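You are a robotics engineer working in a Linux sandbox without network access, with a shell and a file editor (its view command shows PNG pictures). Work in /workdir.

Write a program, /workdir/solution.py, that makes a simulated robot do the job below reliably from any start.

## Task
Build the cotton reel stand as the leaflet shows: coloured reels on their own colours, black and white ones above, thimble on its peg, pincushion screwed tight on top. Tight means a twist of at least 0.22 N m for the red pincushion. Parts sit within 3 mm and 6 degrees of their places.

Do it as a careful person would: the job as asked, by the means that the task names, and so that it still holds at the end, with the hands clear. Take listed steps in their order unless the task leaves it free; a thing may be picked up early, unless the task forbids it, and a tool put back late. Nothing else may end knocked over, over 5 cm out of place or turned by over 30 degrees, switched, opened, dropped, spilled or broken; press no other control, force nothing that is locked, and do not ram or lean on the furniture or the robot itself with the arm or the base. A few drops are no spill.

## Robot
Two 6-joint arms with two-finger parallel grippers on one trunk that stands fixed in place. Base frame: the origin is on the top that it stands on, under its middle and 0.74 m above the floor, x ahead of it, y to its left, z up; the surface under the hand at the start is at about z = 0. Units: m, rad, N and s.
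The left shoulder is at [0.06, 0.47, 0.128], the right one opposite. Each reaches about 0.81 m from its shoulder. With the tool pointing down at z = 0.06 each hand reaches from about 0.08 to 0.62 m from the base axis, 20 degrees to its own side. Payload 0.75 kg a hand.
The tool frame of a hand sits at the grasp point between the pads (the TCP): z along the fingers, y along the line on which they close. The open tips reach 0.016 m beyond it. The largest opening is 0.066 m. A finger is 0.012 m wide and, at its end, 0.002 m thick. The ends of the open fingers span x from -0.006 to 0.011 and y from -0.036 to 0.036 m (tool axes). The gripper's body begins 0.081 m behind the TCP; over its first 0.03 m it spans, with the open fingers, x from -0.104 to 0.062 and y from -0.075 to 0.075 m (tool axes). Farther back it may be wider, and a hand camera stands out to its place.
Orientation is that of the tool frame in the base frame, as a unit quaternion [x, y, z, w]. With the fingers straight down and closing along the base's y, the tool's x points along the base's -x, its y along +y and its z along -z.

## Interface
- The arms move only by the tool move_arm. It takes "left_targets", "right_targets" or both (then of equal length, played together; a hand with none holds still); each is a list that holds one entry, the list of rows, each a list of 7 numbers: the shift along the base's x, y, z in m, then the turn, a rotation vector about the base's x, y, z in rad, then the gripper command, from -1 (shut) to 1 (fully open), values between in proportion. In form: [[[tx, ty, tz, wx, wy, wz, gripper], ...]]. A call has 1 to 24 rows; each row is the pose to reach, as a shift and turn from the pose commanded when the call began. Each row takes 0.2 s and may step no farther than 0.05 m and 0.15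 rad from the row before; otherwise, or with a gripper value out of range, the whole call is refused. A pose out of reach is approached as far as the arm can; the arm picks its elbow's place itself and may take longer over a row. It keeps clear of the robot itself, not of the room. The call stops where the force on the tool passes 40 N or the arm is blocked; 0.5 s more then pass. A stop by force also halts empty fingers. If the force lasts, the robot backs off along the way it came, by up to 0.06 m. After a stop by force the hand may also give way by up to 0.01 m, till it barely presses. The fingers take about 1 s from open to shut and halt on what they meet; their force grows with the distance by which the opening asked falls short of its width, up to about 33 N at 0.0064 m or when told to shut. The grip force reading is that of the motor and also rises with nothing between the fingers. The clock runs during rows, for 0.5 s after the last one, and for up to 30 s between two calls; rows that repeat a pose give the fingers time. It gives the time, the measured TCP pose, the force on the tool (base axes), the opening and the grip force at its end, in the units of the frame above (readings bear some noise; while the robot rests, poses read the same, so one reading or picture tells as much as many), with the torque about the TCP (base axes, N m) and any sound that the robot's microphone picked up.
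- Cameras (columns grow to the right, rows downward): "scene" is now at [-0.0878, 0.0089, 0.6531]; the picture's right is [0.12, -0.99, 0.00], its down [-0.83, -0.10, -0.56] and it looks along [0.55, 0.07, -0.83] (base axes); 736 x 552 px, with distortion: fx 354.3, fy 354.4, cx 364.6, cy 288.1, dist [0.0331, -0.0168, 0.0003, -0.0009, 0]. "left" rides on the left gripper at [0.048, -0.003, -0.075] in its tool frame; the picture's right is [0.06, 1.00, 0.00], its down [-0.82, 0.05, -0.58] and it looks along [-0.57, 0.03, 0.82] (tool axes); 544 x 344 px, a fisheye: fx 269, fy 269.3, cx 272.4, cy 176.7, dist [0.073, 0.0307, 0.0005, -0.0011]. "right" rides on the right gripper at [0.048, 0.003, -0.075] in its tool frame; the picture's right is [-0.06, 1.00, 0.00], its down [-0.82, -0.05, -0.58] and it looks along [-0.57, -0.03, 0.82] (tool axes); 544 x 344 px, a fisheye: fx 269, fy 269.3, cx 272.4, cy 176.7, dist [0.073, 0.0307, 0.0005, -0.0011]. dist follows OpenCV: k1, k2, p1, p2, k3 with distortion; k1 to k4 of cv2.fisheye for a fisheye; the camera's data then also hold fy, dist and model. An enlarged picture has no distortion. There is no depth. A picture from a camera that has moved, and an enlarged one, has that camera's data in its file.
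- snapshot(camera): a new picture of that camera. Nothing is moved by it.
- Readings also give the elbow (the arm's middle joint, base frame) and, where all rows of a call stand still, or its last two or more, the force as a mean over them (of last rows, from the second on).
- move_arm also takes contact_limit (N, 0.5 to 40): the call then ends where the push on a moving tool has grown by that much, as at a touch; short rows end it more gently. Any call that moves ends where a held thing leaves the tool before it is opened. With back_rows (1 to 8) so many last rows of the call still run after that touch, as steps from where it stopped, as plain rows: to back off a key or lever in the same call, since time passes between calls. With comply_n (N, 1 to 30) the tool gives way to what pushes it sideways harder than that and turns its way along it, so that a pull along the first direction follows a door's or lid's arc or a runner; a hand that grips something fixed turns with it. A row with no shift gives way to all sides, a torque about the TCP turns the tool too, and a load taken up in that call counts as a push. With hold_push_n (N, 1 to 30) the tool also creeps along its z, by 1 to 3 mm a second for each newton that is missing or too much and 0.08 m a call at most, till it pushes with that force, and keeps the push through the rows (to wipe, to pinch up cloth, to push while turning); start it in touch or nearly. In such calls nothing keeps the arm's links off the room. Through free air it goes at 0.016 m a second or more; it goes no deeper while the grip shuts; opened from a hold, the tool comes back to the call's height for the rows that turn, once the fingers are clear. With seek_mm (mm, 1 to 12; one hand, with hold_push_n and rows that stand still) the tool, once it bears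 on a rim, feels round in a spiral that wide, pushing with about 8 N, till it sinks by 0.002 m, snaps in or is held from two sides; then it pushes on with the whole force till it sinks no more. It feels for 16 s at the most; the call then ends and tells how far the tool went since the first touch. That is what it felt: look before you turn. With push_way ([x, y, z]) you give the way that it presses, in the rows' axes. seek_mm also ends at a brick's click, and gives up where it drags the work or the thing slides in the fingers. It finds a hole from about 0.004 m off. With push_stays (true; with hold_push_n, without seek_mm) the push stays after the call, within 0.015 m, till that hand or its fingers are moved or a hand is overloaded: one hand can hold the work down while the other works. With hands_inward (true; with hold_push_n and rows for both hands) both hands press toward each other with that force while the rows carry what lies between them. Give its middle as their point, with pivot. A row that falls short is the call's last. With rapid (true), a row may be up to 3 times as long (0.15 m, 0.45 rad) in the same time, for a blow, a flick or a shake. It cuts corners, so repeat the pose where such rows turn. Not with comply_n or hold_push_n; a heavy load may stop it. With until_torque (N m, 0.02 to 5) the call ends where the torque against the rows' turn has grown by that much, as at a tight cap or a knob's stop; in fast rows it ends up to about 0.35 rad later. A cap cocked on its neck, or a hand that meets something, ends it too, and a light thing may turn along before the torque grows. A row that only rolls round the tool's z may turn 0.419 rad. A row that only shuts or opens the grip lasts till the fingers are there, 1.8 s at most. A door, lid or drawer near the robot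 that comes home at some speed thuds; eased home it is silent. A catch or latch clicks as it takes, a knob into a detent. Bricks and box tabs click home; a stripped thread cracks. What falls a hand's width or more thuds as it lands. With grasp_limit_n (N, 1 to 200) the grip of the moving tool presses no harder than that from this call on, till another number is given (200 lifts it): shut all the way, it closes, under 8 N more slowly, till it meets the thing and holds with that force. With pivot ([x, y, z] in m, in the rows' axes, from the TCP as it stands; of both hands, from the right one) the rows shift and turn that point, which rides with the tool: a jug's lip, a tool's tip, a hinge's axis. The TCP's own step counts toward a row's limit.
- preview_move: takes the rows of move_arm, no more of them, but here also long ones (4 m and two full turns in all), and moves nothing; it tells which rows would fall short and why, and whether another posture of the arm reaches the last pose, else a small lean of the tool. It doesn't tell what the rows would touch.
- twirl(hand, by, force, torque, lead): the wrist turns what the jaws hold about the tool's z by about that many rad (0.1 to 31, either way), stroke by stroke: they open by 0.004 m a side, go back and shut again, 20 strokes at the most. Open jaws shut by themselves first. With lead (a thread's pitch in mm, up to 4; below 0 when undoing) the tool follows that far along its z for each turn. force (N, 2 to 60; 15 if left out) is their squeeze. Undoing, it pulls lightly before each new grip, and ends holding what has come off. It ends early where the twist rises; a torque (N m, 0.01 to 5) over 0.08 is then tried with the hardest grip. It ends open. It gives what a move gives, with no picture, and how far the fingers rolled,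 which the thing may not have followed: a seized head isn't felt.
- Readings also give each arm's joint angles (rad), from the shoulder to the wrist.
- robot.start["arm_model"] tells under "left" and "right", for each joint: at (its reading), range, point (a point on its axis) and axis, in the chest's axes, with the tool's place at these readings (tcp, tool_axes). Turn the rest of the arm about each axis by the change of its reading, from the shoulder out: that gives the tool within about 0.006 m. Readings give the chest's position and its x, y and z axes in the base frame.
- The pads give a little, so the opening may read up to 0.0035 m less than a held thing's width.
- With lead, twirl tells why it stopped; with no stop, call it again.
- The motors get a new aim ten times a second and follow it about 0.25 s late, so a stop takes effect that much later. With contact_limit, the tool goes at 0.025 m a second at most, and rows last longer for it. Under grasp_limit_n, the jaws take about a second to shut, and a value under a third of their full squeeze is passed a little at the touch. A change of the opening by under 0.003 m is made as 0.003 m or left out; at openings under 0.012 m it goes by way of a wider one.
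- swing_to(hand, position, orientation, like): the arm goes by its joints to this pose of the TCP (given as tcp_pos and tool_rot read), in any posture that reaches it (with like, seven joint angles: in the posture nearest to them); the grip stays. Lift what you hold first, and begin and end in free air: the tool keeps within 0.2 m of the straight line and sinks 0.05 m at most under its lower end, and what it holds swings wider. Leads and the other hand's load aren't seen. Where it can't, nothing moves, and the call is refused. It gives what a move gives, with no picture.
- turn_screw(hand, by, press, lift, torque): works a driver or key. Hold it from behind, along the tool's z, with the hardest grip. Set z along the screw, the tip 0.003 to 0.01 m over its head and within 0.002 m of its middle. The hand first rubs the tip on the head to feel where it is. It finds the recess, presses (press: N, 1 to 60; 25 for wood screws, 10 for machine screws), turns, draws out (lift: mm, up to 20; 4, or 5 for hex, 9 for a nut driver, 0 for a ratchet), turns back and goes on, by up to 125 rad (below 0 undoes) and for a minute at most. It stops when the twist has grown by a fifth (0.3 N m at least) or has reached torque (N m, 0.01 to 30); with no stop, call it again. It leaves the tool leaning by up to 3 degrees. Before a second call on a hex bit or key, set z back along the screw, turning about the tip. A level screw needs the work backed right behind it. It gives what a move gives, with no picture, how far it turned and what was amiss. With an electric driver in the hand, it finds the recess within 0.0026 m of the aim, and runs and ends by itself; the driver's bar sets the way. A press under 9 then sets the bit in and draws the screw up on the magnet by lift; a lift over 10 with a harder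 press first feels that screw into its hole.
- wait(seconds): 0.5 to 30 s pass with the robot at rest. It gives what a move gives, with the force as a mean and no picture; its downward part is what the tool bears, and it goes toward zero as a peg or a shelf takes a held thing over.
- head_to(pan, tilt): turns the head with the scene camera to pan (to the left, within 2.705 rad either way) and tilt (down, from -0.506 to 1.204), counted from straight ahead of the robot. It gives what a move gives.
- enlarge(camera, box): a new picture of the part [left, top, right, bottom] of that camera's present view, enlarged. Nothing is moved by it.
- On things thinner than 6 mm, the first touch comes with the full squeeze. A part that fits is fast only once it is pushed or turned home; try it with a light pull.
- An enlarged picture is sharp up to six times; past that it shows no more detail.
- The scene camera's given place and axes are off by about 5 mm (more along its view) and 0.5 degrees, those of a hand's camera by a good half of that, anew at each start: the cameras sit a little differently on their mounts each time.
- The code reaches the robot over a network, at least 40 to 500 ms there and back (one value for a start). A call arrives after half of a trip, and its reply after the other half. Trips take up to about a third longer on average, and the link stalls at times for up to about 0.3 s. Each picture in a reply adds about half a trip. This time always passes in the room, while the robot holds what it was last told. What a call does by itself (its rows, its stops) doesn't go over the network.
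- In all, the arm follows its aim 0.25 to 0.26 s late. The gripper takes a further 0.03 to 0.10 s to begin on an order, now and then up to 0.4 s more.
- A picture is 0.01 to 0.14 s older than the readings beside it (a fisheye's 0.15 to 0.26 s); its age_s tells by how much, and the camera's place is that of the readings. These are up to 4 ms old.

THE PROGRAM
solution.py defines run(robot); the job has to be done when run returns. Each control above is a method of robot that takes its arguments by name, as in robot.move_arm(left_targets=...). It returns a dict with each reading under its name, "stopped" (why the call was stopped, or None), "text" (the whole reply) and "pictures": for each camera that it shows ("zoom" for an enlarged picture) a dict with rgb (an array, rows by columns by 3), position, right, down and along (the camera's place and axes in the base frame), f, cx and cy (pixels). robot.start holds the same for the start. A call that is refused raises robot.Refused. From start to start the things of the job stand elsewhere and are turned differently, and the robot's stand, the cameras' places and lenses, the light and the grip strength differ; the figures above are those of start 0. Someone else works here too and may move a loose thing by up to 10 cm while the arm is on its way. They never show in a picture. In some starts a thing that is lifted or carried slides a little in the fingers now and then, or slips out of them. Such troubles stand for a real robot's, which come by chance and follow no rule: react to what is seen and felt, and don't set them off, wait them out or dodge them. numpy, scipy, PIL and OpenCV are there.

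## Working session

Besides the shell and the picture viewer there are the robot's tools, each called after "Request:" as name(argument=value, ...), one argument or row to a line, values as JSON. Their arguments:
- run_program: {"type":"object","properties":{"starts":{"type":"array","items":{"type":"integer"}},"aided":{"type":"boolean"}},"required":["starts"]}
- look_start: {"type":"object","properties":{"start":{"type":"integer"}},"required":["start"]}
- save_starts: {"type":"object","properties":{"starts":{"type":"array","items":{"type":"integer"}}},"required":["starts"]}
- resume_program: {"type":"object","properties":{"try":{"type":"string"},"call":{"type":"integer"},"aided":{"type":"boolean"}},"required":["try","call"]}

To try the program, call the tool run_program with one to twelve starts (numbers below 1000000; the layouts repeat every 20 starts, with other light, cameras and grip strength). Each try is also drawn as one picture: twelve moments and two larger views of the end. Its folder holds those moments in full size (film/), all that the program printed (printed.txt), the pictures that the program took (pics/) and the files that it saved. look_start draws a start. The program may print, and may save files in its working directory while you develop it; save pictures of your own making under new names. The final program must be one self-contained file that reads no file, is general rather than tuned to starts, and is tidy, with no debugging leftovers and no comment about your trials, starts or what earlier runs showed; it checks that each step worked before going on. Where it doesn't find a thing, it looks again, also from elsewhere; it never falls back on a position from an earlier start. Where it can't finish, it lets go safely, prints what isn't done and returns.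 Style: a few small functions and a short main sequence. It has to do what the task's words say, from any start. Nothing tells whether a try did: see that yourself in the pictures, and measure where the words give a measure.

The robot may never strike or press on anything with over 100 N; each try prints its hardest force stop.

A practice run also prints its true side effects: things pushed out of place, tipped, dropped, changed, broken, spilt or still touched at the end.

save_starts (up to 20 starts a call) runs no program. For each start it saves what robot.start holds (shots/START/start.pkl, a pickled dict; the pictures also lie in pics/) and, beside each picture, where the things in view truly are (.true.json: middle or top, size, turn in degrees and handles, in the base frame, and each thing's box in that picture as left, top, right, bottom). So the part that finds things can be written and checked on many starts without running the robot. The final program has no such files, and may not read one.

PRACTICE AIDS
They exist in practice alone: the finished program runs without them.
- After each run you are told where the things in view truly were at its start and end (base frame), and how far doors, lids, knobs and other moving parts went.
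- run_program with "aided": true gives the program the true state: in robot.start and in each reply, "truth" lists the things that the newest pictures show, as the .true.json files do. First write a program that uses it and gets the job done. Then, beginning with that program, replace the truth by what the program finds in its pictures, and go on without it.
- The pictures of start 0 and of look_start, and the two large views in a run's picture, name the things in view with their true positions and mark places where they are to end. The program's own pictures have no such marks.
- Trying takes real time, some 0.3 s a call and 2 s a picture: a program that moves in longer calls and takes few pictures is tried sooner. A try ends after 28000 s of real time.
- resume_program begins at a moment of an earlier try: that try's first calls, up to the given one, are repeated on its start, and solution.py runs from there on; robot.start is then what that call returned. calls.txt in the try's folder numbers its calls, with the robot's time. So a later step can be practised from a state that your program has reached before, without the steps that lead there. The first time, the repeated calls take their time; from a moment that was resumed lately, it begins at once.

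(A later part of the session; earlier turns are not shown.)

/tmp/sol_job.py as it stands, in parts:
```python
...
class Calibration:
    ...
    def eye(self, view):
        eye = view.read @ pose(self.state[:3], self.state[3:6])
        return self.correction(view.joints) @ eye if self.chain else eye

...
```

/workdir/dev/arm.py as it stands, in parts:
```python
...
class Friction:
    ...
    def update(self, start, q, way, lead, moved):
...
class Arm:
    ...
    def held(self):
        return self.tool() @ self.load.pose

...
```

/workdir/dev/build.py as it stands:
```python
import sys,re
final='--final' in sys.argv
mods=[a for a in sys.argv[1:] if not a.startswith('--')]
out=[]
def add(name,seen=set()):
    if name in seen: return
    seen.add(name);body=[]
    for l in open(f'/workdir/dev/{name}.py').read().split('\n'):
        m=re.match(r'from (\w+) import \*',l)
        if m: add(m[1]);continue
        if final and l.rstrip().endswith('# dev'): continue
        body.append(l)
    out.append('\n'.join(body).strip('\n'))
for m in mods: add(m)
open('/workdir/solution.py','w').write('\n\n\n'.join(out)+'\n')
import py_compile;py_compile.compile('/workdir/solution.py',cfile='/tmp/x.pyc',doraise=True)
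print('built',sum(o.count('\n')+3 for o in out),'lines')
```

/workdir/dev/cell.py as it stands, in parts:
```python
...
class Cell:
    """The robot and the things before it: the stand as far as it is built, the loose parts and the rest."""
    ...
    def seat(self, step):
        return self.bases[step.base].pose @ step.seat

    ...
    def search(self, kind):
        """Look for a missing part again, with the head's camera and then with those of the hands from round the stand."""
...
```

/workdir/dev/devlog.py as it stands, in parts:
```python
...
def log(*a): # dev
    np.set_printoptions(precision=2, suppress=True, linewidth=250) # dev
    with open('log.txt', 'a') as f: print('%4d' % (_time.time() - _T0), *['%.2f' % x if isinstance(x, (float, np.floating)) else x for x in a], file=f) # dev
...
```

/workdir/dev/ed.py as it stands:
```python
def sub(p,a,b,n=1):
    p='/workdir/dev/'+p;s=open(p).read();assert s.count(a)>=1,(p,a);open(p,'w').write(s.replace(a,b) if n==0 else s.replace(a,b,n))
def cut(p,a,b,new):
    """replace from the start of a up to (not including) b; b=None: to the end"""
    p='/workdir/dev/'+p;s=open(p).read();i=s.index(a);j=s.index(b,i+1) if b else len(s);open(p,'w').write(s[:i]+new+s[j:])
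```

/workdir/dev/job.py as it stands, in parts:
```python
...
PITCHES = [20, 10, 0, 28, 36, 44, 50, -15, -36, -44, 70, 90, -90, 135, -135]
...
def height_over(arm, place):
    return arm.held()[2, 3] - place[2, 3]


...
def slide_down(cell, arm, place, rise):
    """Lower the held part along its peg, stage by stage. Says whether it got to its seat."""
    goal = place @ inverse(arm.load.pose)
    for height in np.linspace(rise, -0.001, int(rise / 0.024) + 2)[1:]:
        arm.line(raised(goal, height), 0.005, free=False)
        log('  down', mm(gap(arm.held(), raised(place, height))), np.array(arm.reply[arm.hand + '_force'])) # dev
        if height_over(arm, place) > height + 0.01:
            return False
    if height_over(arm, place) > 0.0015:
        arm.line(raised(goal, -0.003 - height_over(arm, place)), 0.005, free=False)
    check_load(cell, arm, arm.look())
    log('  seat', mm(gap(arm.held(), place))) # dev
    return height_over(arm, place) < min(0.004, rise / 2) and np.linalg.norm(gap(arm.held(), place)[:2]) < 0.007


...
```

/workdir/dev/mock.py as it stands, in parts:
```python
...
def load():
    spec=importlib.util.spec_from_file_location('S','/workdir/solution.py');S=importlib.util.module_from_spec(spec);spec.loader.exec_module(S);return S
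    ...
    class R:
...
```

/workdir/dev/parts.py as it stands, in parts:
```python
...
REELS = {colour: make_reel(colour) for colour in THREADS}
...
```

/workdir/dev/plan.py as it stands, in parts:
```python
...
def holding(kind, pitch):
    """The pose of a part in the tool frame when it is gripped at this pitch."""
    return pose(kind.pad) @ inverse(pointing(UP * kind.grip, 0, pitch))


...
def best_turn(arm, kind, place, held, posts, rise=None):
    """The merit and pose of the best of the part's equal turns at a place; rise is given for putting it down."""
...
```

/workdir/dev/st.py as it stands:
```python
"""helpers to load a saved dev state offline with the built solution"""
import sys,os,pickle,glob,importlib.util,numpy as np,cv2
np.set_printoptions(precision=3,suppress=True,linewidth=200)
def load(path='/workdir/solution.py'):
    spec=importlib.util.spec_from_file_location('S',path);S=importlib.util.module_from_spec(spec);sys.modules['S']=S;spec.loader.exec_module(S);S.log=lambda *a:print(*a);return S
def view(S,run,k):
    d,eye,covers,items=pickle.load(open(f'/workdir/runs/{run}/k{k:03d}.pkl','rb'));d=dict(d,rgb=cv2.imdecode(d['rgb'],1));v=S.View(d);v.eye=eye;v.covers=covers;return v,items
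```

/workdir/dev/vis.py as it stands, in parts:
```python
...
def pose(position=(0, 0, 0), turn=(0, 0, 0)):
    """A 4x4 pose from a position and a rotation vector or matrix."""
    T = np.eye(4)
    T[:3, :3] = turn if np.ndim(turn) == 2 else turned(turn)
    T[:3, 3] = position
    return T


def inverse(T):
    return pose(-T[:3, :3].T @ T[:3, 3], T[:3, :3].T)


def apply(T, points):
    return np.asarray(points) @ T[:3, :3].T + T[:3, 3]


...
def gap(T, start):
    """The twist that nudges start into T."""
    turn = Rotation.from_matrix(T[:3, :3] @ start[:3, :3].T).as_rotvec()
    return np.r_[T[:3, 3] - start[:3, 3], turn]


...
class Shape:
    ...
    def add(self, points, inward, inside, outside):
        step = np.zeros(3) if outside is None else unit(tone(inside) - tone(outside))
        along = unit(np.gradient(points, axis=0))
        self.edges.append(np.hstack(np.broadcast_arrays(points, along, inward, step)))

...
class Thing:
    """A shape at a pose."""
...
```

```bash
cd /workdir && python3 - <<'E'
import glob,re,numpy as np
tilts=[]
for f in sorted(glob.glob('runs/0[23][02]_start*/log.txt')):
    L=open(f).read().split('\n');step=None;out=[]
    for l in L:
        m=re.search(r'== step (\d+)',l)
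        if m: step=int(m.group(1))
        n=[float(x) for x in re.findall(r'-?\d+\.\d*',l[5:])]
        if '  seat' in l: tilts.append((round(np.hypot(*n[3:5]),1),step,f[5:16],round(np.hypot(*n[:2]),1),n[2]))
        if step==17:
            if ' pick' in l: out.append(l.split('cushion')[1])
            if '  stand' in l: out.append('S%.2f %s'%(n[0],n[1:4]))
            if '  over' in l: out.append('O%.1f'%n[2])
            if '  down' in l: out.append('D%s F%.1f'%(n[:3],n[-1]))
            if '  seat' in l: out.append('seat%s t%.1f'%(n[:3],np.hypot(*n[3:5])))
    print(f[5:16],' '.join(out)[:230])
print(len(tilts),sorted(tilts)[-12:])
E
```

```text
020_start0/  right 28 S0.49 [0.9, -1.2, -0.3] O-0.3 D[-0.8, 0.1, 0.2] F5.5 seat[-0.5, 0.6, -1.5] t0.4
020_start1/ 
020_start12 
020_start14  right 20 S0.40 [-0.9, 0.4, 0.1] O3.9 D[0.3, -0.2, 2.0] F2.2 seat[0.2, -0.4, 1.9] t0.1
020_start15  right 20 S0.45 [0.8, -0.8, -0.1] O1.3 D[-0.2, 0.1, -0.3] F7.9 seat[0.0, 0.4, -1.7] t0.6
020_start18  right 20 S0.42 [0.2, -0.1, -0.3] O3.6 D[1.7, 1.2, 5.5] F9.6 seat[0.4, -0.4, 6.2] t7.6 S0.41 [-1.0, 0.3, -0.1] O4.5 D[-0.3, 1.2, 5.8] F5.2 seat[-0.7, 0.2, 0.4] t5.8
020_start19 
020_start2/  right 20 S0.38 [-0.4, 0.6, -0.2] O-0.1 D[0.7, 0.2, 0.3] F1.0 seat[0.9, 0.2, -1.3] t0.7
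020_start3/  right 20 S0.34 [-1.9, 0.2, -0.0] O-0.1 D[0.8, 0.5, -1.3] F3.1 seat[1.2, 0.1, -2.1] t0.7
020_start4/  right 20 S0.37 [0.5, -0.9, 0.0] O5.4 D[0.1, 0.5, -0.7] F6.0 seat[-0.2, 0.7, -1.7] t0.6
020_start5/  right 28
020_start6/  right 20 S0.53 [0.0, 0.2, -0.2] O5.6 D[0.1, -0.8, -0.7] F2.4 seat[-0.0, -0.5, -1.9] t1.2
022_start21  right 20 S0.42 [-1.0, -0.3, -0.1] O3.2 D[0.2, -0.0, -0.0] F6.1 seat[0.4, -0.2, -0.8] t0.9
022_start22  right 20 S0.43 [-0.3, 0.0, -0.1] O0.7 D[0.4, 1.5, 6.8] F4.2 seat[0.6, 1.6, 5.4] t13.6 S0.49 [-0.5, -0.3, -0.4] O2.3 D[0.7, 0.6, 0.8] F2.4 seat[0.9, 0.5, -0.5] t1.0
022_start23  right 20 S0.33 [-0.7, 0.3, 0.4] O3.8 D[-0.3, 0.4, 0.1] F1.8 seat[-0.1, 0.6, -0.7] t0.3
022_start24  right 20 S0.39 [-0.0, -0.8, -0.1] O4.8 D[-0.1, 0.0, -0.5] F3.5 seat[0.3, 0.1, -1.7] t0.5
022_start27  right 20 S0.34 [-1.0, 0.3, -0.3] O3.1 D[0.4, -0.0, 0.8] F1.4 seat[0.1, 0.0, -0.5] t0.0
022_start28  right 20 S0.40 [-0.2, 0.5, -0.2] O4.1 D[0.2, 1.4, 5.2] F11.4 seat[1.4, 1.5, -1.2] t0.6
022_start29  right 20 S0.33 [-1.0, 0.1, 0.1] O3.3 D[0.0, -0.3, -0.3] F4.3 seat[0.1, 0.4, -1.5] t0.3
022_start30  right 20 S0.35 [-0.0, -0.3, 0.0] O4.6 D[0.1, 0.5, 0.5] F1.7 seat[0.2, 0.2, -1.6] t0.2
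022_start32  right 20 S0.35 [-0.5, 0.0, 0.2] O3.4 D[-0.3, -0.2, 2.6] F2.6 seat[0.3, -0.1, -2.0] t0.7
022_start36  right 20 S0.43 [0.3, -1.4, -0.2] O5.0 D[-0.4, -0.1, -0.1] F4.9 seat[0.3, 0.7, -1.3] t0.4
022_start37  right 20 S0.41 [-0.8, 0.3, 0.0] O6.1 D[0.1, -0.2, 0.2] F1.7 seat[0.6, -0.0, -0.7] t0.4
022_start39 
030_start40  right 28 S0.47 [-1.1, -0.1, -0.3] O-0.9 D[0.4, 0.3, -0.9] F3.8 seat[0.9, 0.8, -2.1] t0.5
030_start45  right 28 S0.36 [-0.9, -0.2, -0.3] O4.0 D[-0.1, -0.6, 3.4] F1.7 seat[-0.4, 0.1, -1.9] t0.6
030_start46  right 20 S0.43 [-0.5, -0.4, -0.2] O4.2 D[0.7, 0.0, 0.6] F2.6 seat[0.6, -0.4, -0.6] t0.4
030_start47  right 20 S0.36 [-1.1, 0.3, -0.2] O3.9 D[-0.3, 0.2, 6.3] F4.7 seat[0.4, 0.4, -1.8] t1.0
030_start51  right 20 S0.41 [-0.4, 0.5, -0.2] O4.8 D[1.3, 0.6, 2.9] F3.4 seat[0.5, 0.3, -2.1] t0.6
030_start53  right 20 S0.40 [-0.7, 1.7, -0.5] O2.6 D[0.8, 0.9, 5.8] F9.7 seat[0.6, -1.7, 1.1] t10.0  left 70 O4.3  left 44 S0.29 [0.9, 1.5, -0.4] O3.1 D[0.8, -2.8, 9.0] F9.7 seat[1.1, -4.3, 7.2] t2.3 S0.28 [0.9, 1.6, -0.5] O4.8 D[1.1, -2.6, 9
030_start54  right 20 S0.41 [-1.0, 0.9, -0.1] O3.7 D[0.2, -0.4, 0.6] F2.3 seat[0.1, -0.6, -0.7] t1.0
030_start55  right 20 S0.38 [0.5, -1.9, -0.1] O2.2 D[-0.2, 0.5, 0.7] F2.9 seat[-0.1, 0.6, -0.7] t0.7
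030_start58  right 20 S0.45 [0.1, 0.3, -0.1] O3.8 D[0.7, 1.8, 6.1] F11.3 seat[1.2, 2.1, 5.4] t5.4 S0.45 [-0.7, 0.6, 0.0] O3.2 D[-0.1, -0.2, 1.1] F2.3 seat[0.2, -0.1, 0.5] t0.3
030_start59  right 20 S0.37 [0.6, 0.0, -0.1] O4.2 D[-0.8, -0.4, 1.5] F-5.6 seat[-0.8, -0.8, 0.7] t0.2
565 [(np.float64(4.5), 9, '022_start22', np.float64(3.0), -0.2), (np.float64(4.6), 4, '022_start30', np.float64(3.2), 0.4), (np.float64(4.6), 4, '022_start37', np.float64(2.4), 1.2), (np.float64(4.7), 2, '020_start12', np.float64(3.1), 0.7), (np.float64(4.7), 3, '022_start32', np.float64(4.2), 0.1), (np.float64(5.4), 17, '030_start58', np.float64(2.4), 5.4), (np.float64(5.8), 17, '020_start18', np.float64(0.7), 0.4), (np.float64(6.4), 0, '030_start51', np.float64(0.8), -0.7), (np.float64(7.0), 0, '022_start30', np.float64(1.0), -0.7), (np.float64(7.6), 17, '020_start18', np.float64(0.6), 6.2), (np.float64(10.0), 17, '030_start53', np.float64(1.8), 1.1), (np.float64(13.6), 17, '022_start22', np.float64(1.7), 5.4)]
```

```bash
cd /workdir && sed -n 566,577p runs/030_start58/calls.txt | cut -c1-260; sed -n '/pick pincushion left 44/,/== step 19/p' runs/030_start53/log.txt | cut -c1-120 | head -50; sed -n 250,275p runs/030_start45/log.txt | cut -c1-120
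```

```text
566 917.8 s snapshot
567 922.9 s move_arm
568 927.6 s move_arm
569 928.4 s move_arm
570 928.5 s snapshot
571 930.5 s move_arm
572 931.9 s move_arm
573 933.3 s move_arm
574 934.5 s move_arm
575 936.6 s move_arm
576 937.5 s move_arm
577 938.5 s move_arm
1423 pick pincushion left 44
1426 sight pincushion left 0.54 [ 1.2  0.3 -1.2  0.   0.   3.5] k109
1430   at [-0.5  0.4 -1.  -0.1 -0.  -0.1] width 46.00 27.10
1441  watch 0.51 [-0.1  0.1 -0.   0.  -0.   0.1] k110
1445   load 0.38 0.46 [-0.4  0.6 -0.1  0.2  0.2 -0.2] w 46.00 k111
1445   stand 0.29 [ 0.9  1.5 -0.4 -0.1  0.1  0. ] k112
1459   over [0.4 0.4 3.1 0.3 0.1 0.1]
1470   down [ 0.8 -2.8  9.  -1.1 -0.6  0.1] [ 2.1 -5.7  9.7]
1489   load 0.33 0.41 [ 0.4 -0.1  0.  -0.   0.1  0. ] w 45.90 k113
1489   seat [ 1.1 -4.3  7.2 -2.2 -0.7 -0.1]
1524  watch 0.51 [-0.  0. -0.  0. -0. -0.] k114
1528   load 0.37 0.45 [ 0.   0.1 -0.5  0.1 -0.3 -0.1] w 45.90 k115
1529   stand 0.28 [ 0.9  1.6 -0.5 -0.1  0.1 -0. ] k116
1534   over [-0.1  0.3  4.8 -0.1  0.3  0.2]
1541   down [ 1.1 -2.6  9.2 -0.9 -0.4 -0. ] [ 0.7 -2.2  6.5]
1558   load 0.33 0.41 [ 0.6  0.1  0.1  0.1 -0.2 -0.1] w 45.90 k117
1558   seat [ 1.9 -5.4  6.3 -2.7 -0.7  0.1]
1593  watch 0.51 [-0.  0. -0.  0. -0. -0.] k118
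1597   load 0.36 0.44 [-0.5 -0.1 -0.1  0.1  0.1 -0.1] w 45.90 k119
1598   stand 0.29 [ 1.   1.7 -0.5 -0.1  0.1  0. ] k120
1610   over [ 0.2  0.   4.3 -0.1  0.  -0.1]
1617   down [ 0.9 -2.2  9.1 -0.9 -0.5  0. ] [-0.1 -0.2  6.5]
1635   load 0.33 0.41 [ 0.5  0.   0.3  0.1 -0.2 -0.1] w 45.90 k121
1635   seat [ 1.3 -4.8  6.5 -2.5 -0.4 -0.2]
1663  watch 0.51 [-0.  0. -0.  0. -0. -0.] k122
1667   load 0.35 0.43 [-0.6 -0.  -0.2  0.1  0.1 -0.1] w 45.90 k123
1668   stand 0.31 [ 1.1  1.5 -0.5 -0.1  0.1  0. ] k124
1674   over [-0.3 -0.   4.  -0.   0.1  0.2]
1681   down [ 0.6 -3.7  7.9 -1.  -0.5 -0.3] [ 0.  -2.6  7.7]
1697   load 0.37 0.45 [ 0.3  0.1  0.3  0.1  0.  -0.1] w 45.80 k125
1697   seat [ 0.7 -5.7  1.9 -2.   0.1  0.4]
1697 == step 18 call 610
1741   stroke 1.10 True [ -5.3   0.6  -0.9   0.2   0.5 -63.2] twist 0.09 F [-6.5 14.  -0.2] w 45.80
1755   check 0.53 [ 0.6 -1.1 -0.8  0.  -0.   0. ] open 66.00 k126
1755 == step 19 call 616
 907   down [-0.7 -0.1  2.9  0.1  0.1  0. ] [1.2 0.8 1.4]
 917   down [-0.5  0.3  2.   0.1  0.1  0.1] [3.1 3.  3.9]
 918   load 0.61 0.61 [-0.3 -0.   0.4 -0.3 -0.7  0.1] w 30.30 
 918   seat [-0.3  0.6  0.7  0.9 -0.1  0.1]
 927   check 0.64 [-0.2  0.5  0.4 -0.1  0.1  0. ] open 56.00 k085
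 927 == step 16 call 456
 928 pick washer left 20
 933 sight washer left 0.50 [ 1.4  0.9  0.1 -0.  -0.   0. ] k086
 936   at [ 0.8 -0.4  1.6 -0.2 -0.1  0.5] width 33.00 22.00
 938 STOP 464 move_arm stopped in row 6 (left hand): the held thing left the tool; the commanded pose is now the measure
 938 TROUBLE Trouble('the left arm was stopped: stopped in row 6 (left hand): the held thing left the tool; the commande
 938 == step 116 call 464
 939   pin False [-4.8  2.1 -9.2  0.4  1.5 -0.1]
 951 survey foot [0.51, 0.51] [-0.2  0.1 -0.  -0.   0.   0. ]
 952   on seat? 0.16 1.12
 952 found was 0.61 pin 0.49
 952 survey 2 missing [] k087
 952 == step 16 call 480
 952 pick washer left 20
 956 sight washer left 0.48 [ 1.7  1.   0.1 -0.  -0.   0. ] k088
 961   at [ 0.4  0.3 -0.3 -0.4  0.   0.3] width 32.70 22.70
 969  watch 0.50 [ 0.2 -0.2  0.  -0.   0.  -0.1] k089
 977   load 0.48 0.56 [-0.5 -0.3  1.  -0.  -0.4  0. ] w 32.70 
 977   stand 0.37 [-0.5 -0.7 -0.2  0.1 -0.1  0.1] k090
 981   over [-0.5  0.1  4.2  0.2 -0.1 -0.3]
 987   down [ 0.8 -0.5 -0.3 -0.1 -0.3 -0.2] [ 0.6 -2.   5.9]
```

```bash
cd /workdir/dev && python3 - <<'E'
from ed import *
sub('job.py',"""    return height_over(arm, place) < min(0.004, rise / 2) and np.linalg.norm(gap(arm.held(), place)[:2]) < 0.007
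""","""    aside, above, tilt = np.split(gap(arm.held(), place)[:5], [2, 3])
    return above[0] < min(0.004, rise / 2) and np.linalg.norm(aside) < 0.007 and np.linalg.norm(tilt) < min(12 * rise, 0.2)
""")
E
cd /workdir && python3 dev/build.py job; cat dev/mock.py | cut -c1-260; cat dev/mk_layouts2.py | cut -c1-200; nproc
```

```text
built 1710 lines
"""Offline kinematic mock: python3 dev/mock.py layouts... (n+100 = mirrored); uses the built solution.py"""
import sys,os,pickle,time,importlib.util,numpy as np
from scipy.spatial.transform import Rotation
os.makedirs('/tmp/mock',exist_ok=True);os.chdir('/tmp/mock')
L=pickle.load(open('/workdir/dev/layouts.pkl','rb'))
def load():
    spec=importlib.util.spec_from_file_location('S','/workdir/solution.py');S=importlib.util.module_from_spec(spec);spec.loader.exec_module(S);return S
def go(n,verbose=False):
    S=load();st=pickle.load(open(f'/workdir/shots/{n%100}/start.pkl','rb'))
    kinds={k.name:k for k in [S.FOOT,S.LEAFLET]+[s.kind for s in S.STEPS]}
    M=np.diag([1,-1,1,1.]) if n>=100 else np.eye(4)
    things=[S.Thing(kinds[k],M@T@M@(S.pose(turn=[0,0,np.pi]) if n>=100 and k=='foot' else np.eye(4))) for k,T in L[n%100]]
    if os.environ.get('LIE'):
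        rng=np.random.default_rng(n)
        for t in things[2:]:
            if len(t.kind.rests)>1 and rng.random()<float(os.environ['LIE']): t.pose=S.pose([*t.pose[:2,3],0],[0,0,rng.uniform(0,7)])@t.kind.rests[1]
    class R:
        class Refused(Exception): pass
        start=st;rows=0;calls=0
        def __init__(s):
            s.ch={h:S.Chain(st,h) for h in('left','right')};s.q={h:np.array(st[h+'_joint angles'])[S.JOINTS] for h in s.ch};s.w={h:.066 for h in s.ch};s.next=0.03
        def reply(s):
            r={'stopped':None,'time_s':s.rows*.2+s.calls*.7,'text':''}
            for h,c in s.ch.items():
                r[h+'_joint angles']=np.insert(s.q[h],2,0);r[h+'_tcp_pos']=c.forward(s.q[h])[:3,3];r[h+'_gripper_width']=s.w[h];r[h+'_force']=np.zeros(3);r[h+'_torque']=np.array([0,0,.5]);r[h+'_finger_force']=0
            return r
        def move_arm(s,**k):
            s.calls+=1
            for h,c in s.ch.items():
                rows=k.get(h+'_targets')
                if not rows: continue
                rows=np.array(rows[0]);d=np.diff(np.r_[np.zeros((1,7)),rows],axis=0);s.rows+=len(rows)
                assert len(rows)<=24 and np.linalg.norm(d[:,:3],axis=1).max()<=.05,d
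                Rs=[np.eye(3)]+[S.turned(r[3:6]) for r in rows]
                assert max(Rotation.from_matrix(b@a.T).magnitude() for a,b in zip(Rs,Rs[1:]))<=.15
                T=S.nudged(c.forward(s.q[h]),rows[-1,:6]);s.q[h]=c.solve(T);s.q[h]=2*s.q[h]-c.solve(c.forward(s.q[h]))
                e=np.linalg.norm(S.gap(c.forward(s.q[h]),T))
                if e>3e-3: print('   out of reach',h,e)
                o=(rows[-1,6]+1)/2*.066;s.w[h]=o if o>.001 else s.next
            r=s.reply()
            if 'until_torque' in k:
                s.turned=getattr(s,'turned',0)+np.linalg.norm(d[:,3:6],axis=1).sum()
                if s.turned>26: r['stopped']='torque grew'
            return r
        def snapshot(s,**k): return {}
        def swing_to(s,**k): return s.reply()
        def wait(s,**k): return s.reply()
    r=R()
    class V:
        covers=[];joints=None
        def __init__(s): s.eye=np.eye(4)
    S.keep=lambda *a:''
    S.log=(lambda *a:print(*a)) if verbose else (lambda *a: trace.append('[%s]'%' '.join(map(str,a))) if a[0] in('TROUBLE',' route','screw') else None)
    S.locate=lambda view,shape,prior,*a,**k:(prior,.7,np.eye(6)*1e6)
    S.Arm.look=lambda self:V()
    S.WASHER_TOP=.17
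    S.Cell.watch_stand=lambda *a:True
    S.Calibration.update=lambda *a:None
    S.Calibration.slopes=lambda s,*a:np.zeros((6,len(s.state)))
    def survey(self):
        for a in self.arms:
            if not a.parked: self.park(a)
        if self.stand is None: self.stand=self.bases[S.FOOT]=S.Thing(S.copy.deepcopy(S.FOOT),things[0].pose);self.others=things[1:2];self.loose=things[2:]
    S.Cell.survey=survey
    trace=[];pick=S.pick
    def pick2(cell,arm,thing,pitch,*a,**k):
        r.next=thing.kind.width-.002;trace.append('%s:%s%d'%(thing.kind.name[:3],arm.hand[0],pitch));return pick(cell,arm,thing,pitch,*a,**k)
    S.pick=pick2
    t=time.process_time();S.run(r)
    print(n,'cpu %.0f'%(time.process_time()-t),'robot %.0f'%r.reply()['time_s'],'calls',r.calls,*trace,flush=True)
    return S
if __name__=='__main__':
    for a in sys.argv[1:]:
        if a!='-v': go(int(a),'-v' in sys.argv)
from dbg import *
from survey import *
out=pickle.load(open('/workdir/dev/layouts.pkl','rb'))
names={'round tier':'tier','silver thimble':'thimble','long turned pillar':'long pillar'}
rng=np.random.default_rng(0)
for n in range(10,20):
    ks=sorted(glob.glob(f'/workdir/runs/*_start{n}/k001.pkl'))
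    if ks:
        items=pickle.load(open(ks[-1],'rb'))[3]
        if len(items)>=20:
            out[n]=[(k,T) for k,T,_ in [items[0],items[-1],*items[1:-1]]];print(n,'real');continue
    tr=json.load(open(f'/workdir/shots/{n}/pics/000_scene.true.json'))['things']
    f=tr[0];y=np.radians(f['yaw']);F=pose(np.r_[np.array(f['centre'][:2])+.0195*np.array([-np.sin(y),np.cos(y)]),0],[0,0,y])
    L=[('foot',F),('leaflet',pose([max(F[0,3]+.17,.5),F[1,3],0]))]+[(names.get(t['name'],t['name'].replace('cotton ','')),pose([*t['centre'][:2],0],[0,0,np.radians(t['yaw'])])) for t in tr[1:]]
    for k in ('short pillar','washer','pincushion'):
        while True:
            p=rng.uniform([.1,-.3],[.46,.3])
            if min(np.linalg.norm(T[:2,3]-p)-{'foot':.12,'tier':.04}.get(a,0) for a,T in L)>.06: break
        L.append((k,pose([*p,0])))
    out[n]=L
pickle.dump(out,open('/workdir/dev/layouts.pkl','wb'))
2
```

```bash
cd /workdir && cat > dev/mk_random.py <<'E'
import pickle,glob,numpy as np,sys
sys.path.insert(0,'/workdir/dev')
from st import *
S=load()
real={}
for f in sorted(glob.glob('/workdir/runs/0[23][02]_start*/k001.pkl')):
    n=int(f.split('start')[1].split('/')[0])%20
    items=pickle.load(open(f,'rb'))[3]
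    if len(items)==20: real[n]=[(k,T) for k,T,_ in [items[0],items[-1],*items[1:-1]]]
print(len(real))
rad=lambda k:{'foot':.1,'tier':.056,'pincushion':.024}.get(k,.016)
g=[min(np.linalg.norm(a[:2,3]-b[:2,3])-rad(k)-rad(m) for i,(k,a) in enumerate(L[2:]) for m,b in L[3+i:]) for L in real.values()]
print('part gaps',np.round(np.sort(g),3))
print('foot gaps',np.round(np.sort([min(np.linalg.norm(a[:2,3]-L[0][1][:2,3])-rad(k)-.1 for k,a in L[2:]) for L in real.values()]),3))
def leaf(L,p,k):
    x,y,_=S.apply(S.inverse(L[1][1]),[*p,0]);return np.hypot(max(-x,x-.2,0),max(abs(y)-.21,0))-rad(k)
print('leaf gaps',np.round(np.sort([min(leaf(L,a[:2,3],k) for k,a in L[2:]) for L in real.values()]),3))
print('foot',np.array([[*L[0][1][:2,3],np.degrees(np.arctan2(L[0][1][1,0],L[0][1][0,0])),*L[1][1][:2,3]] for L in real.values()]).round(2))
out=pickle.load(open('/workdir/dev/layouts.pkl','rb'));out.update(real)
rng=np.random.default_rng(1);R=list(real.values())
for n in range(1000,1200):
    A=R[rng.integers(len(R))];shift=S.pose([*rng.normal(0,.015,2),0])
    L=[(k,shift@T@S.pose(turn=[0,0,rng.normal(0,.08)*(k=='foot')])) for k,T in A[:2]]
    for k,_ in sorted(A[2:],key=lambda t:-rad(t[0])):
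        for _ in range(2000):
            B=R[rng.integers(len(R))];c=[T for m,T in B if m==k];p=c[rng.integers(len(c))][:2,3]+rng.normal(0,.015,2)
            block=S.apply(L[0][1],[0,-.12,0])[:2]
            if np.linalg.norm(p-L[0][1][:2,3])-.1-rad(k)>.025 and np.linalg.norm(p-block)-.024-rad(k)>.02 and leaf(L,p,k)>.01 and all(np.linalg.norm(p-T[:2,3])-rad(k)-rad(m)>.018 for m,T in L[2:]): break
        L.append((k,S.pose([*p,0],[0,0,rng.uniform(0,7)])))
    out[n]=L
pickle.dump(out,open('/workdir/dev/layouts.pkl','wb'))
E
python3 dev/mk_random.py 2>&1 | cut -c1-200; cd dev && python3 - <<'E'
from ed import *
sub('mock.py',"shots/{n%100}/start.pkl","shots/{n%20}/start.pkl")
sub('mock.py',"if n>=100 else np.eye(4)\n","if 100<=n<1000 else np.eye(4)\n")
sub('mock.py',"if n>=100 and k=='foot' else np.eye(4))) for k,T in L[n%100]]","if 100<=n<1000 and k=='foot' else np.eye(4))) for k,T in L[n if n>=1000 else n%100]]")
E
cd .. && time python3 dev/mock.py 1000 2>&1 | tail -3 | cut -c1-500
```

```text
20
part gaps [0.016 0.021 0.021 0.021 0.022 0.022 0.022 0.023 0.025 0.025 0.026 0.026 0.027 0.03  0.03  0.031 0.031 0.033 0.035 0.038]
foot gaps [0.023 0.025 0.026 0.026 0.027 0.031 0.031 0.035 0.035 0.035 0.037 0.038 0.04  0.045 0.045 0.045 0.05  0.053 0.055 0.077]
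leaf gaps [0.02  0.023 0.024 0.026 0.027 0.027 0.028 0.029 0.031 0.031 0.032 0.032 0.033 0.033 0.034 0.035 0.037 0.038 0.039 0.058]
foot [[   0.4     0.04 -101.77    0.55    0.07]
 [   0.32   -0.04  -87.12    0.51   -0.05]
 [   0.38   -0.06  -90.68    0.57   -0.06]
 [   0.32   -0.1   -90.09    0.52   -0.1 ]
 [   0.33   -0.12  -83.39    0.52   -0.09]
 [   0.35   -0.07   90.69    0.58   -0.05]
 [   0.28    0.07  -87.81    0.47    0.06]
 [   0.34    0.03    6.88    0.54    0.02]
 [   0.33    0.    -89.88    0.53    0.  ]
 [   0.39   -0.05  -90.64    0.57   -0.05]
 [   0.37    0.05  -89.9     0.55    0.03]
 [   0.34   -0.04  -81.98    0.5    -0.02]
 [   0.29    0.05  -91.84    0.52    0.06]
 [   0.33   -0.09  -91.23    0.48   -0.06]
 [   0.33   -0.08  -90.73    0.52   -0.1 ]
 [   0.33   -0.08  -89.98    0.52   -0.08]
 [   0.36   -0.05  -87.      0.57   -0.04]
 [   0.31   -0.03  -98.61    0.54   -0.04]
 [   0.32   -0.1   -97.58    0.52   -0.1 ]
 [   0.21   -0.12   93.52    0.53   -0.1 ]]
Setback: the blue reel cannot be brought to its place.
Not done: blue reel, purple reel, pink reel, red reel, orange reel, tier, short pillar, black reel, white reel, black reel, white reel, washer, pincushion, tightening the pincushion
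1000 cpu 173 robot 196 calls 92 thi:r20 lon:r28 yel:r20 gre:r20 tea:r20 [TROUBLE Trouble('the blue reel cannot be brought to its place') call 92] [TROUBLE Trouble('the blue reel cannot be brought to its place') call 94] [TROUBLE Trouble('the blue reel cannot be brought to its place') call 94] [TROUBLE Trouble('the blue reel cannot be brought to its place') call 94] [TROUBLE Trouble('the blue reel cannot be brought to its place') call 94] [TROUBLE Trouble('the blue reel cannot be brought to its p
real	3m0.119s
user	2m53.538s
sys	0m0.138s
```

```bash
cd /workdir && cat > dev/t_feas.py <<'E'
"""quick feasibility of takings / seats in random layouts"""
import sys;sys.path.insert(0,'/workdir/dev')
from st import *
S=load();L=pickle.load(open('/workdir/dev/layouts.pkl','rb'))
kinds={k.name:k for k in [S.FOOT,S.LEAFLET]+[s.kind for s in S.STEPS]}
def make(n):
    class R: start=pickle.load(open(f'/workdir/shots/{n%20}/start.pkl','rb'))
    c=S.Cell(R());th=[S.Thing(kinds[k],T) for k,T in L[n]]
    c.stand=c.bases[S.FOOT]=S.Thing(S.copy.deepcopy(S.FOOT),th[0].pose);c.others=th[1:2];c.loose=th[2:];return c
def feasible(c,kind,T,pitches,rise=None):
    posts=c.posts()
    return next(((a.hand,p) for p in pitches for a in c.arms if S.best_turn(a,kind,T,S.holding(kind,np.radians(p)),posts,rise)[1] is not None),None)
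if __name__=='__main__':
  for n in range(int(sys.argv[1]),int(sys.argv[2])):
    c=make(n);out=[]
    for step in S.STEPS:
        ts=[t for t in c.loose if t.kind is step.kind];ok=[t for t in ts if feasible(c,t.kind,t.pose,S.PITCHES)]
        if not ok: out.append('TAKE %s %s'%(step.kind.name,ts[0].pose[:2,3].round(2)))
        if not feasible(c,step.kind,c.seat(step),S.PITCHES[:6],step.hover): out.append('SEAT %s %s'%(step.kind.name,c.seat(step)[:2,3].round(2)))
        c.loose.remove((ok or ts)[0]);c.add(step)
    if out: print(n,'foot',c.stand.pose[:2,3].round(2),'leaf',c.others[0].pose[:2,3].round(2),*out,flush=True)
E
(timeout 500 python3 dev/t_feas.py 1000 1050 > /tmp/f1.txt 2>&1 &) ; timeout 500 python3 dev/t_feas.py 1050 1100 > /tmp/f2.txt 2>&1; sleep 5; cat /tmp/f1.txt /tmp/f2.txt | cut -c1-220
```

```text
1000 foot [ 0.4  -0.05] leaf [ 0.58 -0.05] TAKE blue reel [0.17 0.43]
1009 foot [0.33 0.01] leaf [0.52 0.01] TAKE black reel [ 0.07 -0.03]
1026 foot [ 0.36 -0.04] leaf [ 0.58 -0.03] TAKE orange reel [ 0.08 -0.02]
1033 foot [ 0.33 -0.11] leaf [ 0.47 -0.08] TAKE orange reel [0.07 0.01]
1036 foot [0.39 0.05] leaf [0.53 0.08] TAKE black reel [ 0.05 -0.01]
1040 foot [ 0.38 -0.04] leaf [ 0.56 -0.04] TAKE blue reel [0.18 0.42] TAKE orange reel [0.06 0.02]
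1047 foot [ 0.33 -0.12] leaf [ 0.52 -0.12] TAKE orange reel [0.06 0.05]
1061 foot [ 0.39 -0.04] leaf [ 0.58 -0.04] TAKE blue reel [0.17 0.46]
1076 foot [ 0.33 -0.09] leaf [ 0.52 -0.09] TAKE orange reel [0.06 0.03]
1089 foot [0.31 0.01] leaf [0.5  0.01] TAKE yellow reel [0.08 0.34]
```

```bash
cd /workdir && cat > /tmp/fm.py <<'E'
import sys;sys.path.insert(0,'/workdir/dev')
from t_feas import *
P=[(k,T[:2,3]) for n in range(20) for k,T in L[n][2:]]
for name,c in (('trunk',[0,0]),('left',[.06,.47]),('right',[.06,-.47])):
    print(name,[(k[:4],p.round(3).tolist(),round(float(np.linalg.norm(p-c)),3)) for k,p in sorted(P,key=lambda t:np.linalg.norm(t[1]-c))[:7]])
print('far',[(k[:4],p.round(2).tolist()) for k,p in sorted(P,key=lambda t:-min(np.linalg.norm(t[1]-[.06,.47]),np.linalg.norm(t[1]-[.06,-.47])))[:6]])
c=make(0);c.loose=[];c.others=[];c.bases={}
k=S.REELS['red']
for x in np.arange(.24,-.05,-.02):
    row=''
    for y in np.arange(.56,-.05,-.02):
        c.loose=[S.Thing(k,S.pose([x,y,0]))]
        f=feasible(c,k,S.pose([x,y,0]),S.PITCHES);has=any(np.abs([abs(p[1])-y,p[0]-x]).max()<.01 for _,p in P)
        row+=('*' if has else '.') if f else ('!' if has else '#')
    print('%5.2f'%x,row)
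E
python3 /tmp/fm.py | cut -c1-300
```

```text
trunk [('long', [0.085, 0.027], 0.09), ('oran', [0.089, 0.018], 0.091), ('oran', [0.091, -0.025], 0.095), ('blac', [0.095, -0.025], 0.098), ('blac', [0.098, 0.013], 0.099), ('thim', [0.106, -0.01], 0.106), ('blue', [0.117, 0.009], 0.117)]
left [('blue', [0.199, 0.43], 0.144), ('blac', [0.117, 0.33], 0.151), ('yell', [0.051, 0.309], 0.161), ('whit', [0.154, 0.326], 0.172), ('pink', [0.192, 0.341], 0.184), ('blac', [0.209, 0.354], 0.189), ('purp', [0.242, 0.405], 0.193)]
right [('tier', [0.081, -0.298], 0.173), ('tier', [0.185, -0.319], 0.196), ('shor', [0.07, -0.273], 0.197), ('tier', [0.252, -0.422], 0.198), ('oran', [0.227, -0.361], 0.199), ('tier', [0.256, -0.425], 0.201), ('teal', [0.258, -0.508], 0.201)]
far [('whit', [0.54, 0.03]), ('blac', [0.51, -0.02]), ('whit', [0.49, 0.0]), ('long', [0.51, 0.03]), ('purp', [0.47, -0.0]), ('gree', [0.47, 0.0])]
 0.24 .......**.*.***.*.**..*........
 0.22 ..........***..***.**....*.....
 0.20 ......*...**...**....**.***....
 0.18 ..######....*.****....**.......
 0.16 ##########..*.*.....***....*...
 0.14 ##########....***.**.**.**.....
 0.12 ###########*....**.**...*****..
 0.10 ###########....*..*****.**.**..
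 0.08 ############.**..*....**...*...
 0.06 ############.*....*..*....#####
 0.04 ############.........*...######
 0.02 ###########....*.........######
 0.00 ###########.........*....######
-0.02 ##########...............######
-0.04 ##########................#####
```

```bash
cd /workdir && sed -i 's/if np.linalg.norm(p-L\[0\]\[1\]\[:2,3\])-.1-rad(k)>.025 and/if np.linalg.norm(p)>.072+rad(k) and np.hypot(p[0]-.06,abs(p[1])-.47)>.122+rad(k) and np.linalg.norm(p-L[0][1][:2,3])-.1-rad(k)>.022 and/' dev/mk_random.py && python3 dev/mk_random.py >/dev/null; export OMP_NUM_THREADS=1 OPENBLAS_NUM_THREADS=1; (python3 dev/t_feas.py 1000 1100 > /tmp/f1.txt 2>&1;  python3 dev/mock.py $(seq 1000 1011) > /tmp/m1.txt 2>&1 ) & (python3 dev/t_feas.py 1100 1200 > /tmp/f2.txt 2>&1; python3 dev/mock.py $(seq 1012 1023) > /tmp/m2.txt 2>&1); wait; cat /tmp/f1.txt /tmp/f2.txt | cut -c1-200; cat /tmp/m1.txt /tmp/m2.txt | grep -v '^The stand' | cut -c1-330
```

```text
Still running in the background as job /tmp/bash_jobs.1000/04f6d5afa94b (pid 13692).
```

```bash
cat /tmp/bash_jobs.1000/04f6d5afa94b/stdout | cut -c1-270 | head -50
```

```text
1000 cpu 24 robot 775 calls 370 thi:l20 lon:r28 yel:r20 [ route 30 0.9104364701039318] gre:r20 tea:r20 blu:l20 pur:l20 pin:l20 red:l20 ora:r20 tie:r20 sho:r20 bla:l36 whi:l36 bla:l20 whi:l44 was:l28 pin:r20 [screw right 10.000000000000012 1.2100000000000002 1.3200000000
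1001 cpu 67 robot 801 calls 377 thi:l20 lon:r28 yel:r20 gre:l20 gre:r20 tea:r20 blu:r10 pur:l20 pin:l20 red:l20 ora:r20 tie:r10 sho:r20 bla:r20 whi:r10 bla:l20 whi:l20 whi:r20 was:r20 pin:r20 [screw right 0.0 2.5300000000000002 2.5300000000000002]
1002 cpu 90 robot 849 calls 393 thi:l20 lon:r36 yel:l20 yel:r20 gre:l20 gre:r20 tea:r20 blu:l20 pur:l20 pin:l20 red:l20 ora:r20 tie:r10 sho:r20 bla:r20 [ route 29 1] [ route 24 1] whi:l36 bla:l28 whi:l20 whi:r20 was:r36 pin:r20 [screw right 4.999999999999992 2.090000000
1003 cpu 53 robot 847 calls 385 thi:l44 lon:r28 yel:l20 gre:l20 tea:l20 blu:l28 pur:l20 pur:r20 pin:l10 pin:r20 red:l44 ora:r10 tie:r10 sho:r20 bla:l20 whi:r20 bla:r20 whi:l36 was:l36 pin:r20 [screw right 0.0 2.5300000000000002 2.5300000000000002]
1004 cpu 19 robot 782 calls 353 thi:l28 lon:r28 yel:l20 gre:l20 tea:r20 blu:r20 pur:r44 pin:r44 red:l28 ora:l20 tie:r0 sho:r20 [ route 59 0.9214069659277621] bla:l20 whi:r20 bla:r28 [ route 25 1] [ route 25 0.9323649545026954] whi:r10 was:l28 pin:r20 [screw right 0.0 2.
1005 cpu 43 robot 815 calls 379 thi:l20 lon:r36 yel:r20 [ route 25 0.9145909653302342] gre:l20 gre:r20 tea:r20 blu:r10 pur:l20 pin:l20 red:l20 ora:r20 tie:r10 sho:r20 bla:r28 whi:l28 bla:l20 whi:l20 whi:r20 was:l28 pin:r20 [screw right 0.0 2.5300000000000002 2.530000000
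1006 cpu 18 robot 836 calls 391 thi:r20 lon:r36 yel:l20 gre:r28 tea:r28 blu:l20 pur:l20 pin:l20 red:l20 ora:r20 tie:r20 tie:l20 sho:l36 bla:r36 whi:l44 bla:l20 whi:r20 was:l20 pin:r28 [screw left 4.999999999999992 1.4300000000000004 1.5400000000000005]
1007 cpu 43 robot 822 calls 383 thi:l20 lon:r36 yel:l20 yel:r20 gre:r20 tea:r20 blu:l-36 blu:l20 pur:l20 pin:l20 red:r20 ora:r20 tie:r10 sho:r20 bla:r20 [ route 32 0.9579055207297575] [ route 32 1] whi:l20 bla:l20 whi:r36 was:l20 pin:r20 [screw right 0.0 2.5300000000000
1008 cpu 16 robot 793 calls 364 thi:l20 lon:r36 yel:r44 gre:r36 tea:r20 blu:l28 pur:l20 pin:l20 red:l20 ora:r20 tie:r10 sho:r20 [ route 56 0.901285329692207] bla:r20 whi:l20 bla:l20 whi:r20 was:l28 pin:r20 [screw right 4.999999999999992 1.5400000000000005 1.760000000000
1009 cpu 43 robot 842 calls 388 thi:l20 lon:r36 yel:r44 gre:l20 gre:r20 tea:r20 blu:l20 pur:l20 pin:l10 red:l20 ora:r20 tie:r10 sho:r20 bla:l36 whi:r10 bla:l20 whi:l20 whi:r20 was:l28 pin:r20 [screw right 0.0 2.5300000000000002 2.5300000000000002]
1010 cpu 17 robot 799 calls 375 thi:l20 lon:r36 yel:l44 gre:r28 [ route 22 1] tea:r20 blu:l20 pur:l20 pin:l20 red:l20 ora:r20 tie:r20 sho:r20 bla:l28 whi:l20 bla:l20 whi:r20 was:r20 pin:r20 [screw right 4.999999999999992 1.4300000000000004 1.4300000000000004]
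1011 cpu 30 robot 786 calls 364 thi:l20 lon:r36 yel:r20 gre:r20 [ route 25 1] [ route 24 1] tea:r20 blu:l20 pur:l20 pin:l20 red:l20 ora:r20 tie:r10 sho:r20 bla:r20 whi:r10 bla:l28 whi:l20 whi:r20 was:r28 pin:r20 [screw right 0.0 2.5300000000000002 2.5300000000000002]
1012 cpu 46 robot 792 calls 367 thi:r20 lon:r28 yel:r20 gre:r44 tea:r20 blu:l20 pur:l20 pin:l20 red:l20 ora:r20 tie:r10 sho:r20 bla:r36 whi:l20 bla:l20 whi:l20 whi:r20 was:l20 pin:r20 [screw right 0.0 2.5300000000000002 2.5300000000000002]
1013 cpu 26 robot 768 calls 355 thi:l20 lon:r36 yel:r20 gre:r20 tea:r20 blu:l20 pur:l20 pin:l20 red:l20 ora:r20 tie:r10 sho:r20 bla:r36 [ route 29 1] [ route 24 1] whi:l20 bla:l20 whi:r20 was:l20 pin:r20 [screw right 0.0 2.5300000000000002 2.5300000000000002]
1014 cpu 48 robot 844 calls 384 thi:l36 lon:r36 yel:l36 gre:l20 tea:r20 blu:l36 pur:r44 pin:l20 pin:r20 red:r20 ora:r10 tie:r10 sho:r20 [ route 54 0.9003405329324526] bla:l20 whi:r20 bla:r20 whi:l28 was:l28 pin:r20 [screw right 0.0 2.5300000000000002 2.5300000000000002]
1015 cpu 26 robot 775 calls 355 thi:l20 lon:r36 yel:r20 [ route 44 1] gre:r44 tea:r20 blu:l20 pur:l20 pin:l20 red:r20 ora:r20 tie:r10 sho:r20 [ route 56 0.9078955887930968] bla:l28 whi:l20 bla:l20 whi:r20 was:l20 pin:r20 [screw right 0.0 2.5300000000000002 2.53000000000
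1016 cpu 27 robot 775 calls 356 thi:l20 lon:r28 yel:l44 gre:l36 [ route 22 1] tea:l20 blu:l20 [ route 32 0.9029066161859312] pur:l20 pin:l20 red:l20 ora:r20 tie:r10 sho:r20 [ route 32 0.979816501264559] bla:r36 whi:l20 bla:l20 whi:r20 was:l20 pin:r20 [screw right 0.0 2.
1017 cpu 23 robot 764 calls 352 thi:l20 lon:r36 yel:r20 [ route 41 0.9224607564194807] gre:l10 tea:r20 blu:l20 pur:l20 pin:l20 red:l20 ora:r20 tie:r20 sho:r20 bla:l10 whi:l20 bla:l20 whi:l20 was:l20 pin:r20 [screw left 0.0 2.5300000000000002 2.5300000000000002]
1018 cpu 34 robot 836 calls 381 thi:l28 lon:r28 yel:l20 gre:l20 tea:r10 blu:l36 pur:l20 pur:r20 pin:l44 red:l28 ora:r20 tie:r0 sho:r20 bla:l20 whi:r36 bla:r20 whi:l28 was:l28 pin:r20 [screw right 0.0 2.5300000000000002 2.5300000000000002]
1019 cpu 45 robot 818 calls 382 thi:l20 lon:r36 yel:r20 gre:l20 gre:r20 tea:r20 blu:l20 pur:l20 pin:l20 red:l20 ora:r20 tie:r10 sho:r10 [ route 32 0.9029062615367858] bla:r28 whi:r20 bla:l28 whi:l20 whi:r20 was:r20 pin:r20 [screw right 0.0 2.5300000000000002 2.530000000
1020 cpu 17 robot 795 calls 361 thi:l20 lon:r36 yel:l20 gre:l20 tea:l36 blu:l20 pur:l20 pin:l20 red:l10 ora:r20 tie:r20 sho:r20 bla:l20 whi:r28 bla:l20 whi:r20 was:l20 pin:r20 [screw left 0.0 2.5300000000000002 2.5300000000000002]
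1021 cpu 29 robot 786 calls 369 thi:l20 lon:r36 yel:r20 [ route 35 0.9081234813715015] gre:r20 tea:r20 blu:l20 pur:l28 pin:l20 red:l20 ora:r20 tie:r20 sho:r20 [ route 59 0.9295116284914551] bla:l36 whi:l20 bla:l-36 bla:l20 whi:l20 was:l20 pin:r20 [screw left 0.0 2.53000
1022 cpu 17 robot 798 calls 365 thi:l20 lon:r36 yel:l20 gre:l20 tea:r20 blu:l28 pur:r36 pin:l44 red:l28 ora:r10 tie:r10 sho:r20 [ route 25 0.9260792859279167] bla:l20 whi:r36 bla:r20 whi:l20 was:l20 pin:r20 [screw right 0.0 2.5300000000000002 2.5300000000000002]
1023 cpu 17 robot 795 calls 363 thi:l20 lon:r36 yel:l36 gre:l10 [ route 21 1] tea:r28 [ route 28 0.99375610851406] blu:l20 pur:l20 pin:l20 red:l20 ora:r20 tie:r20 sho:r20 [ route 59 0.9295324352993745] bla:r20 whi:l20 bla:l20 whi:r20 was:l20 pin:r20 [screw left 0.0 2.53
```

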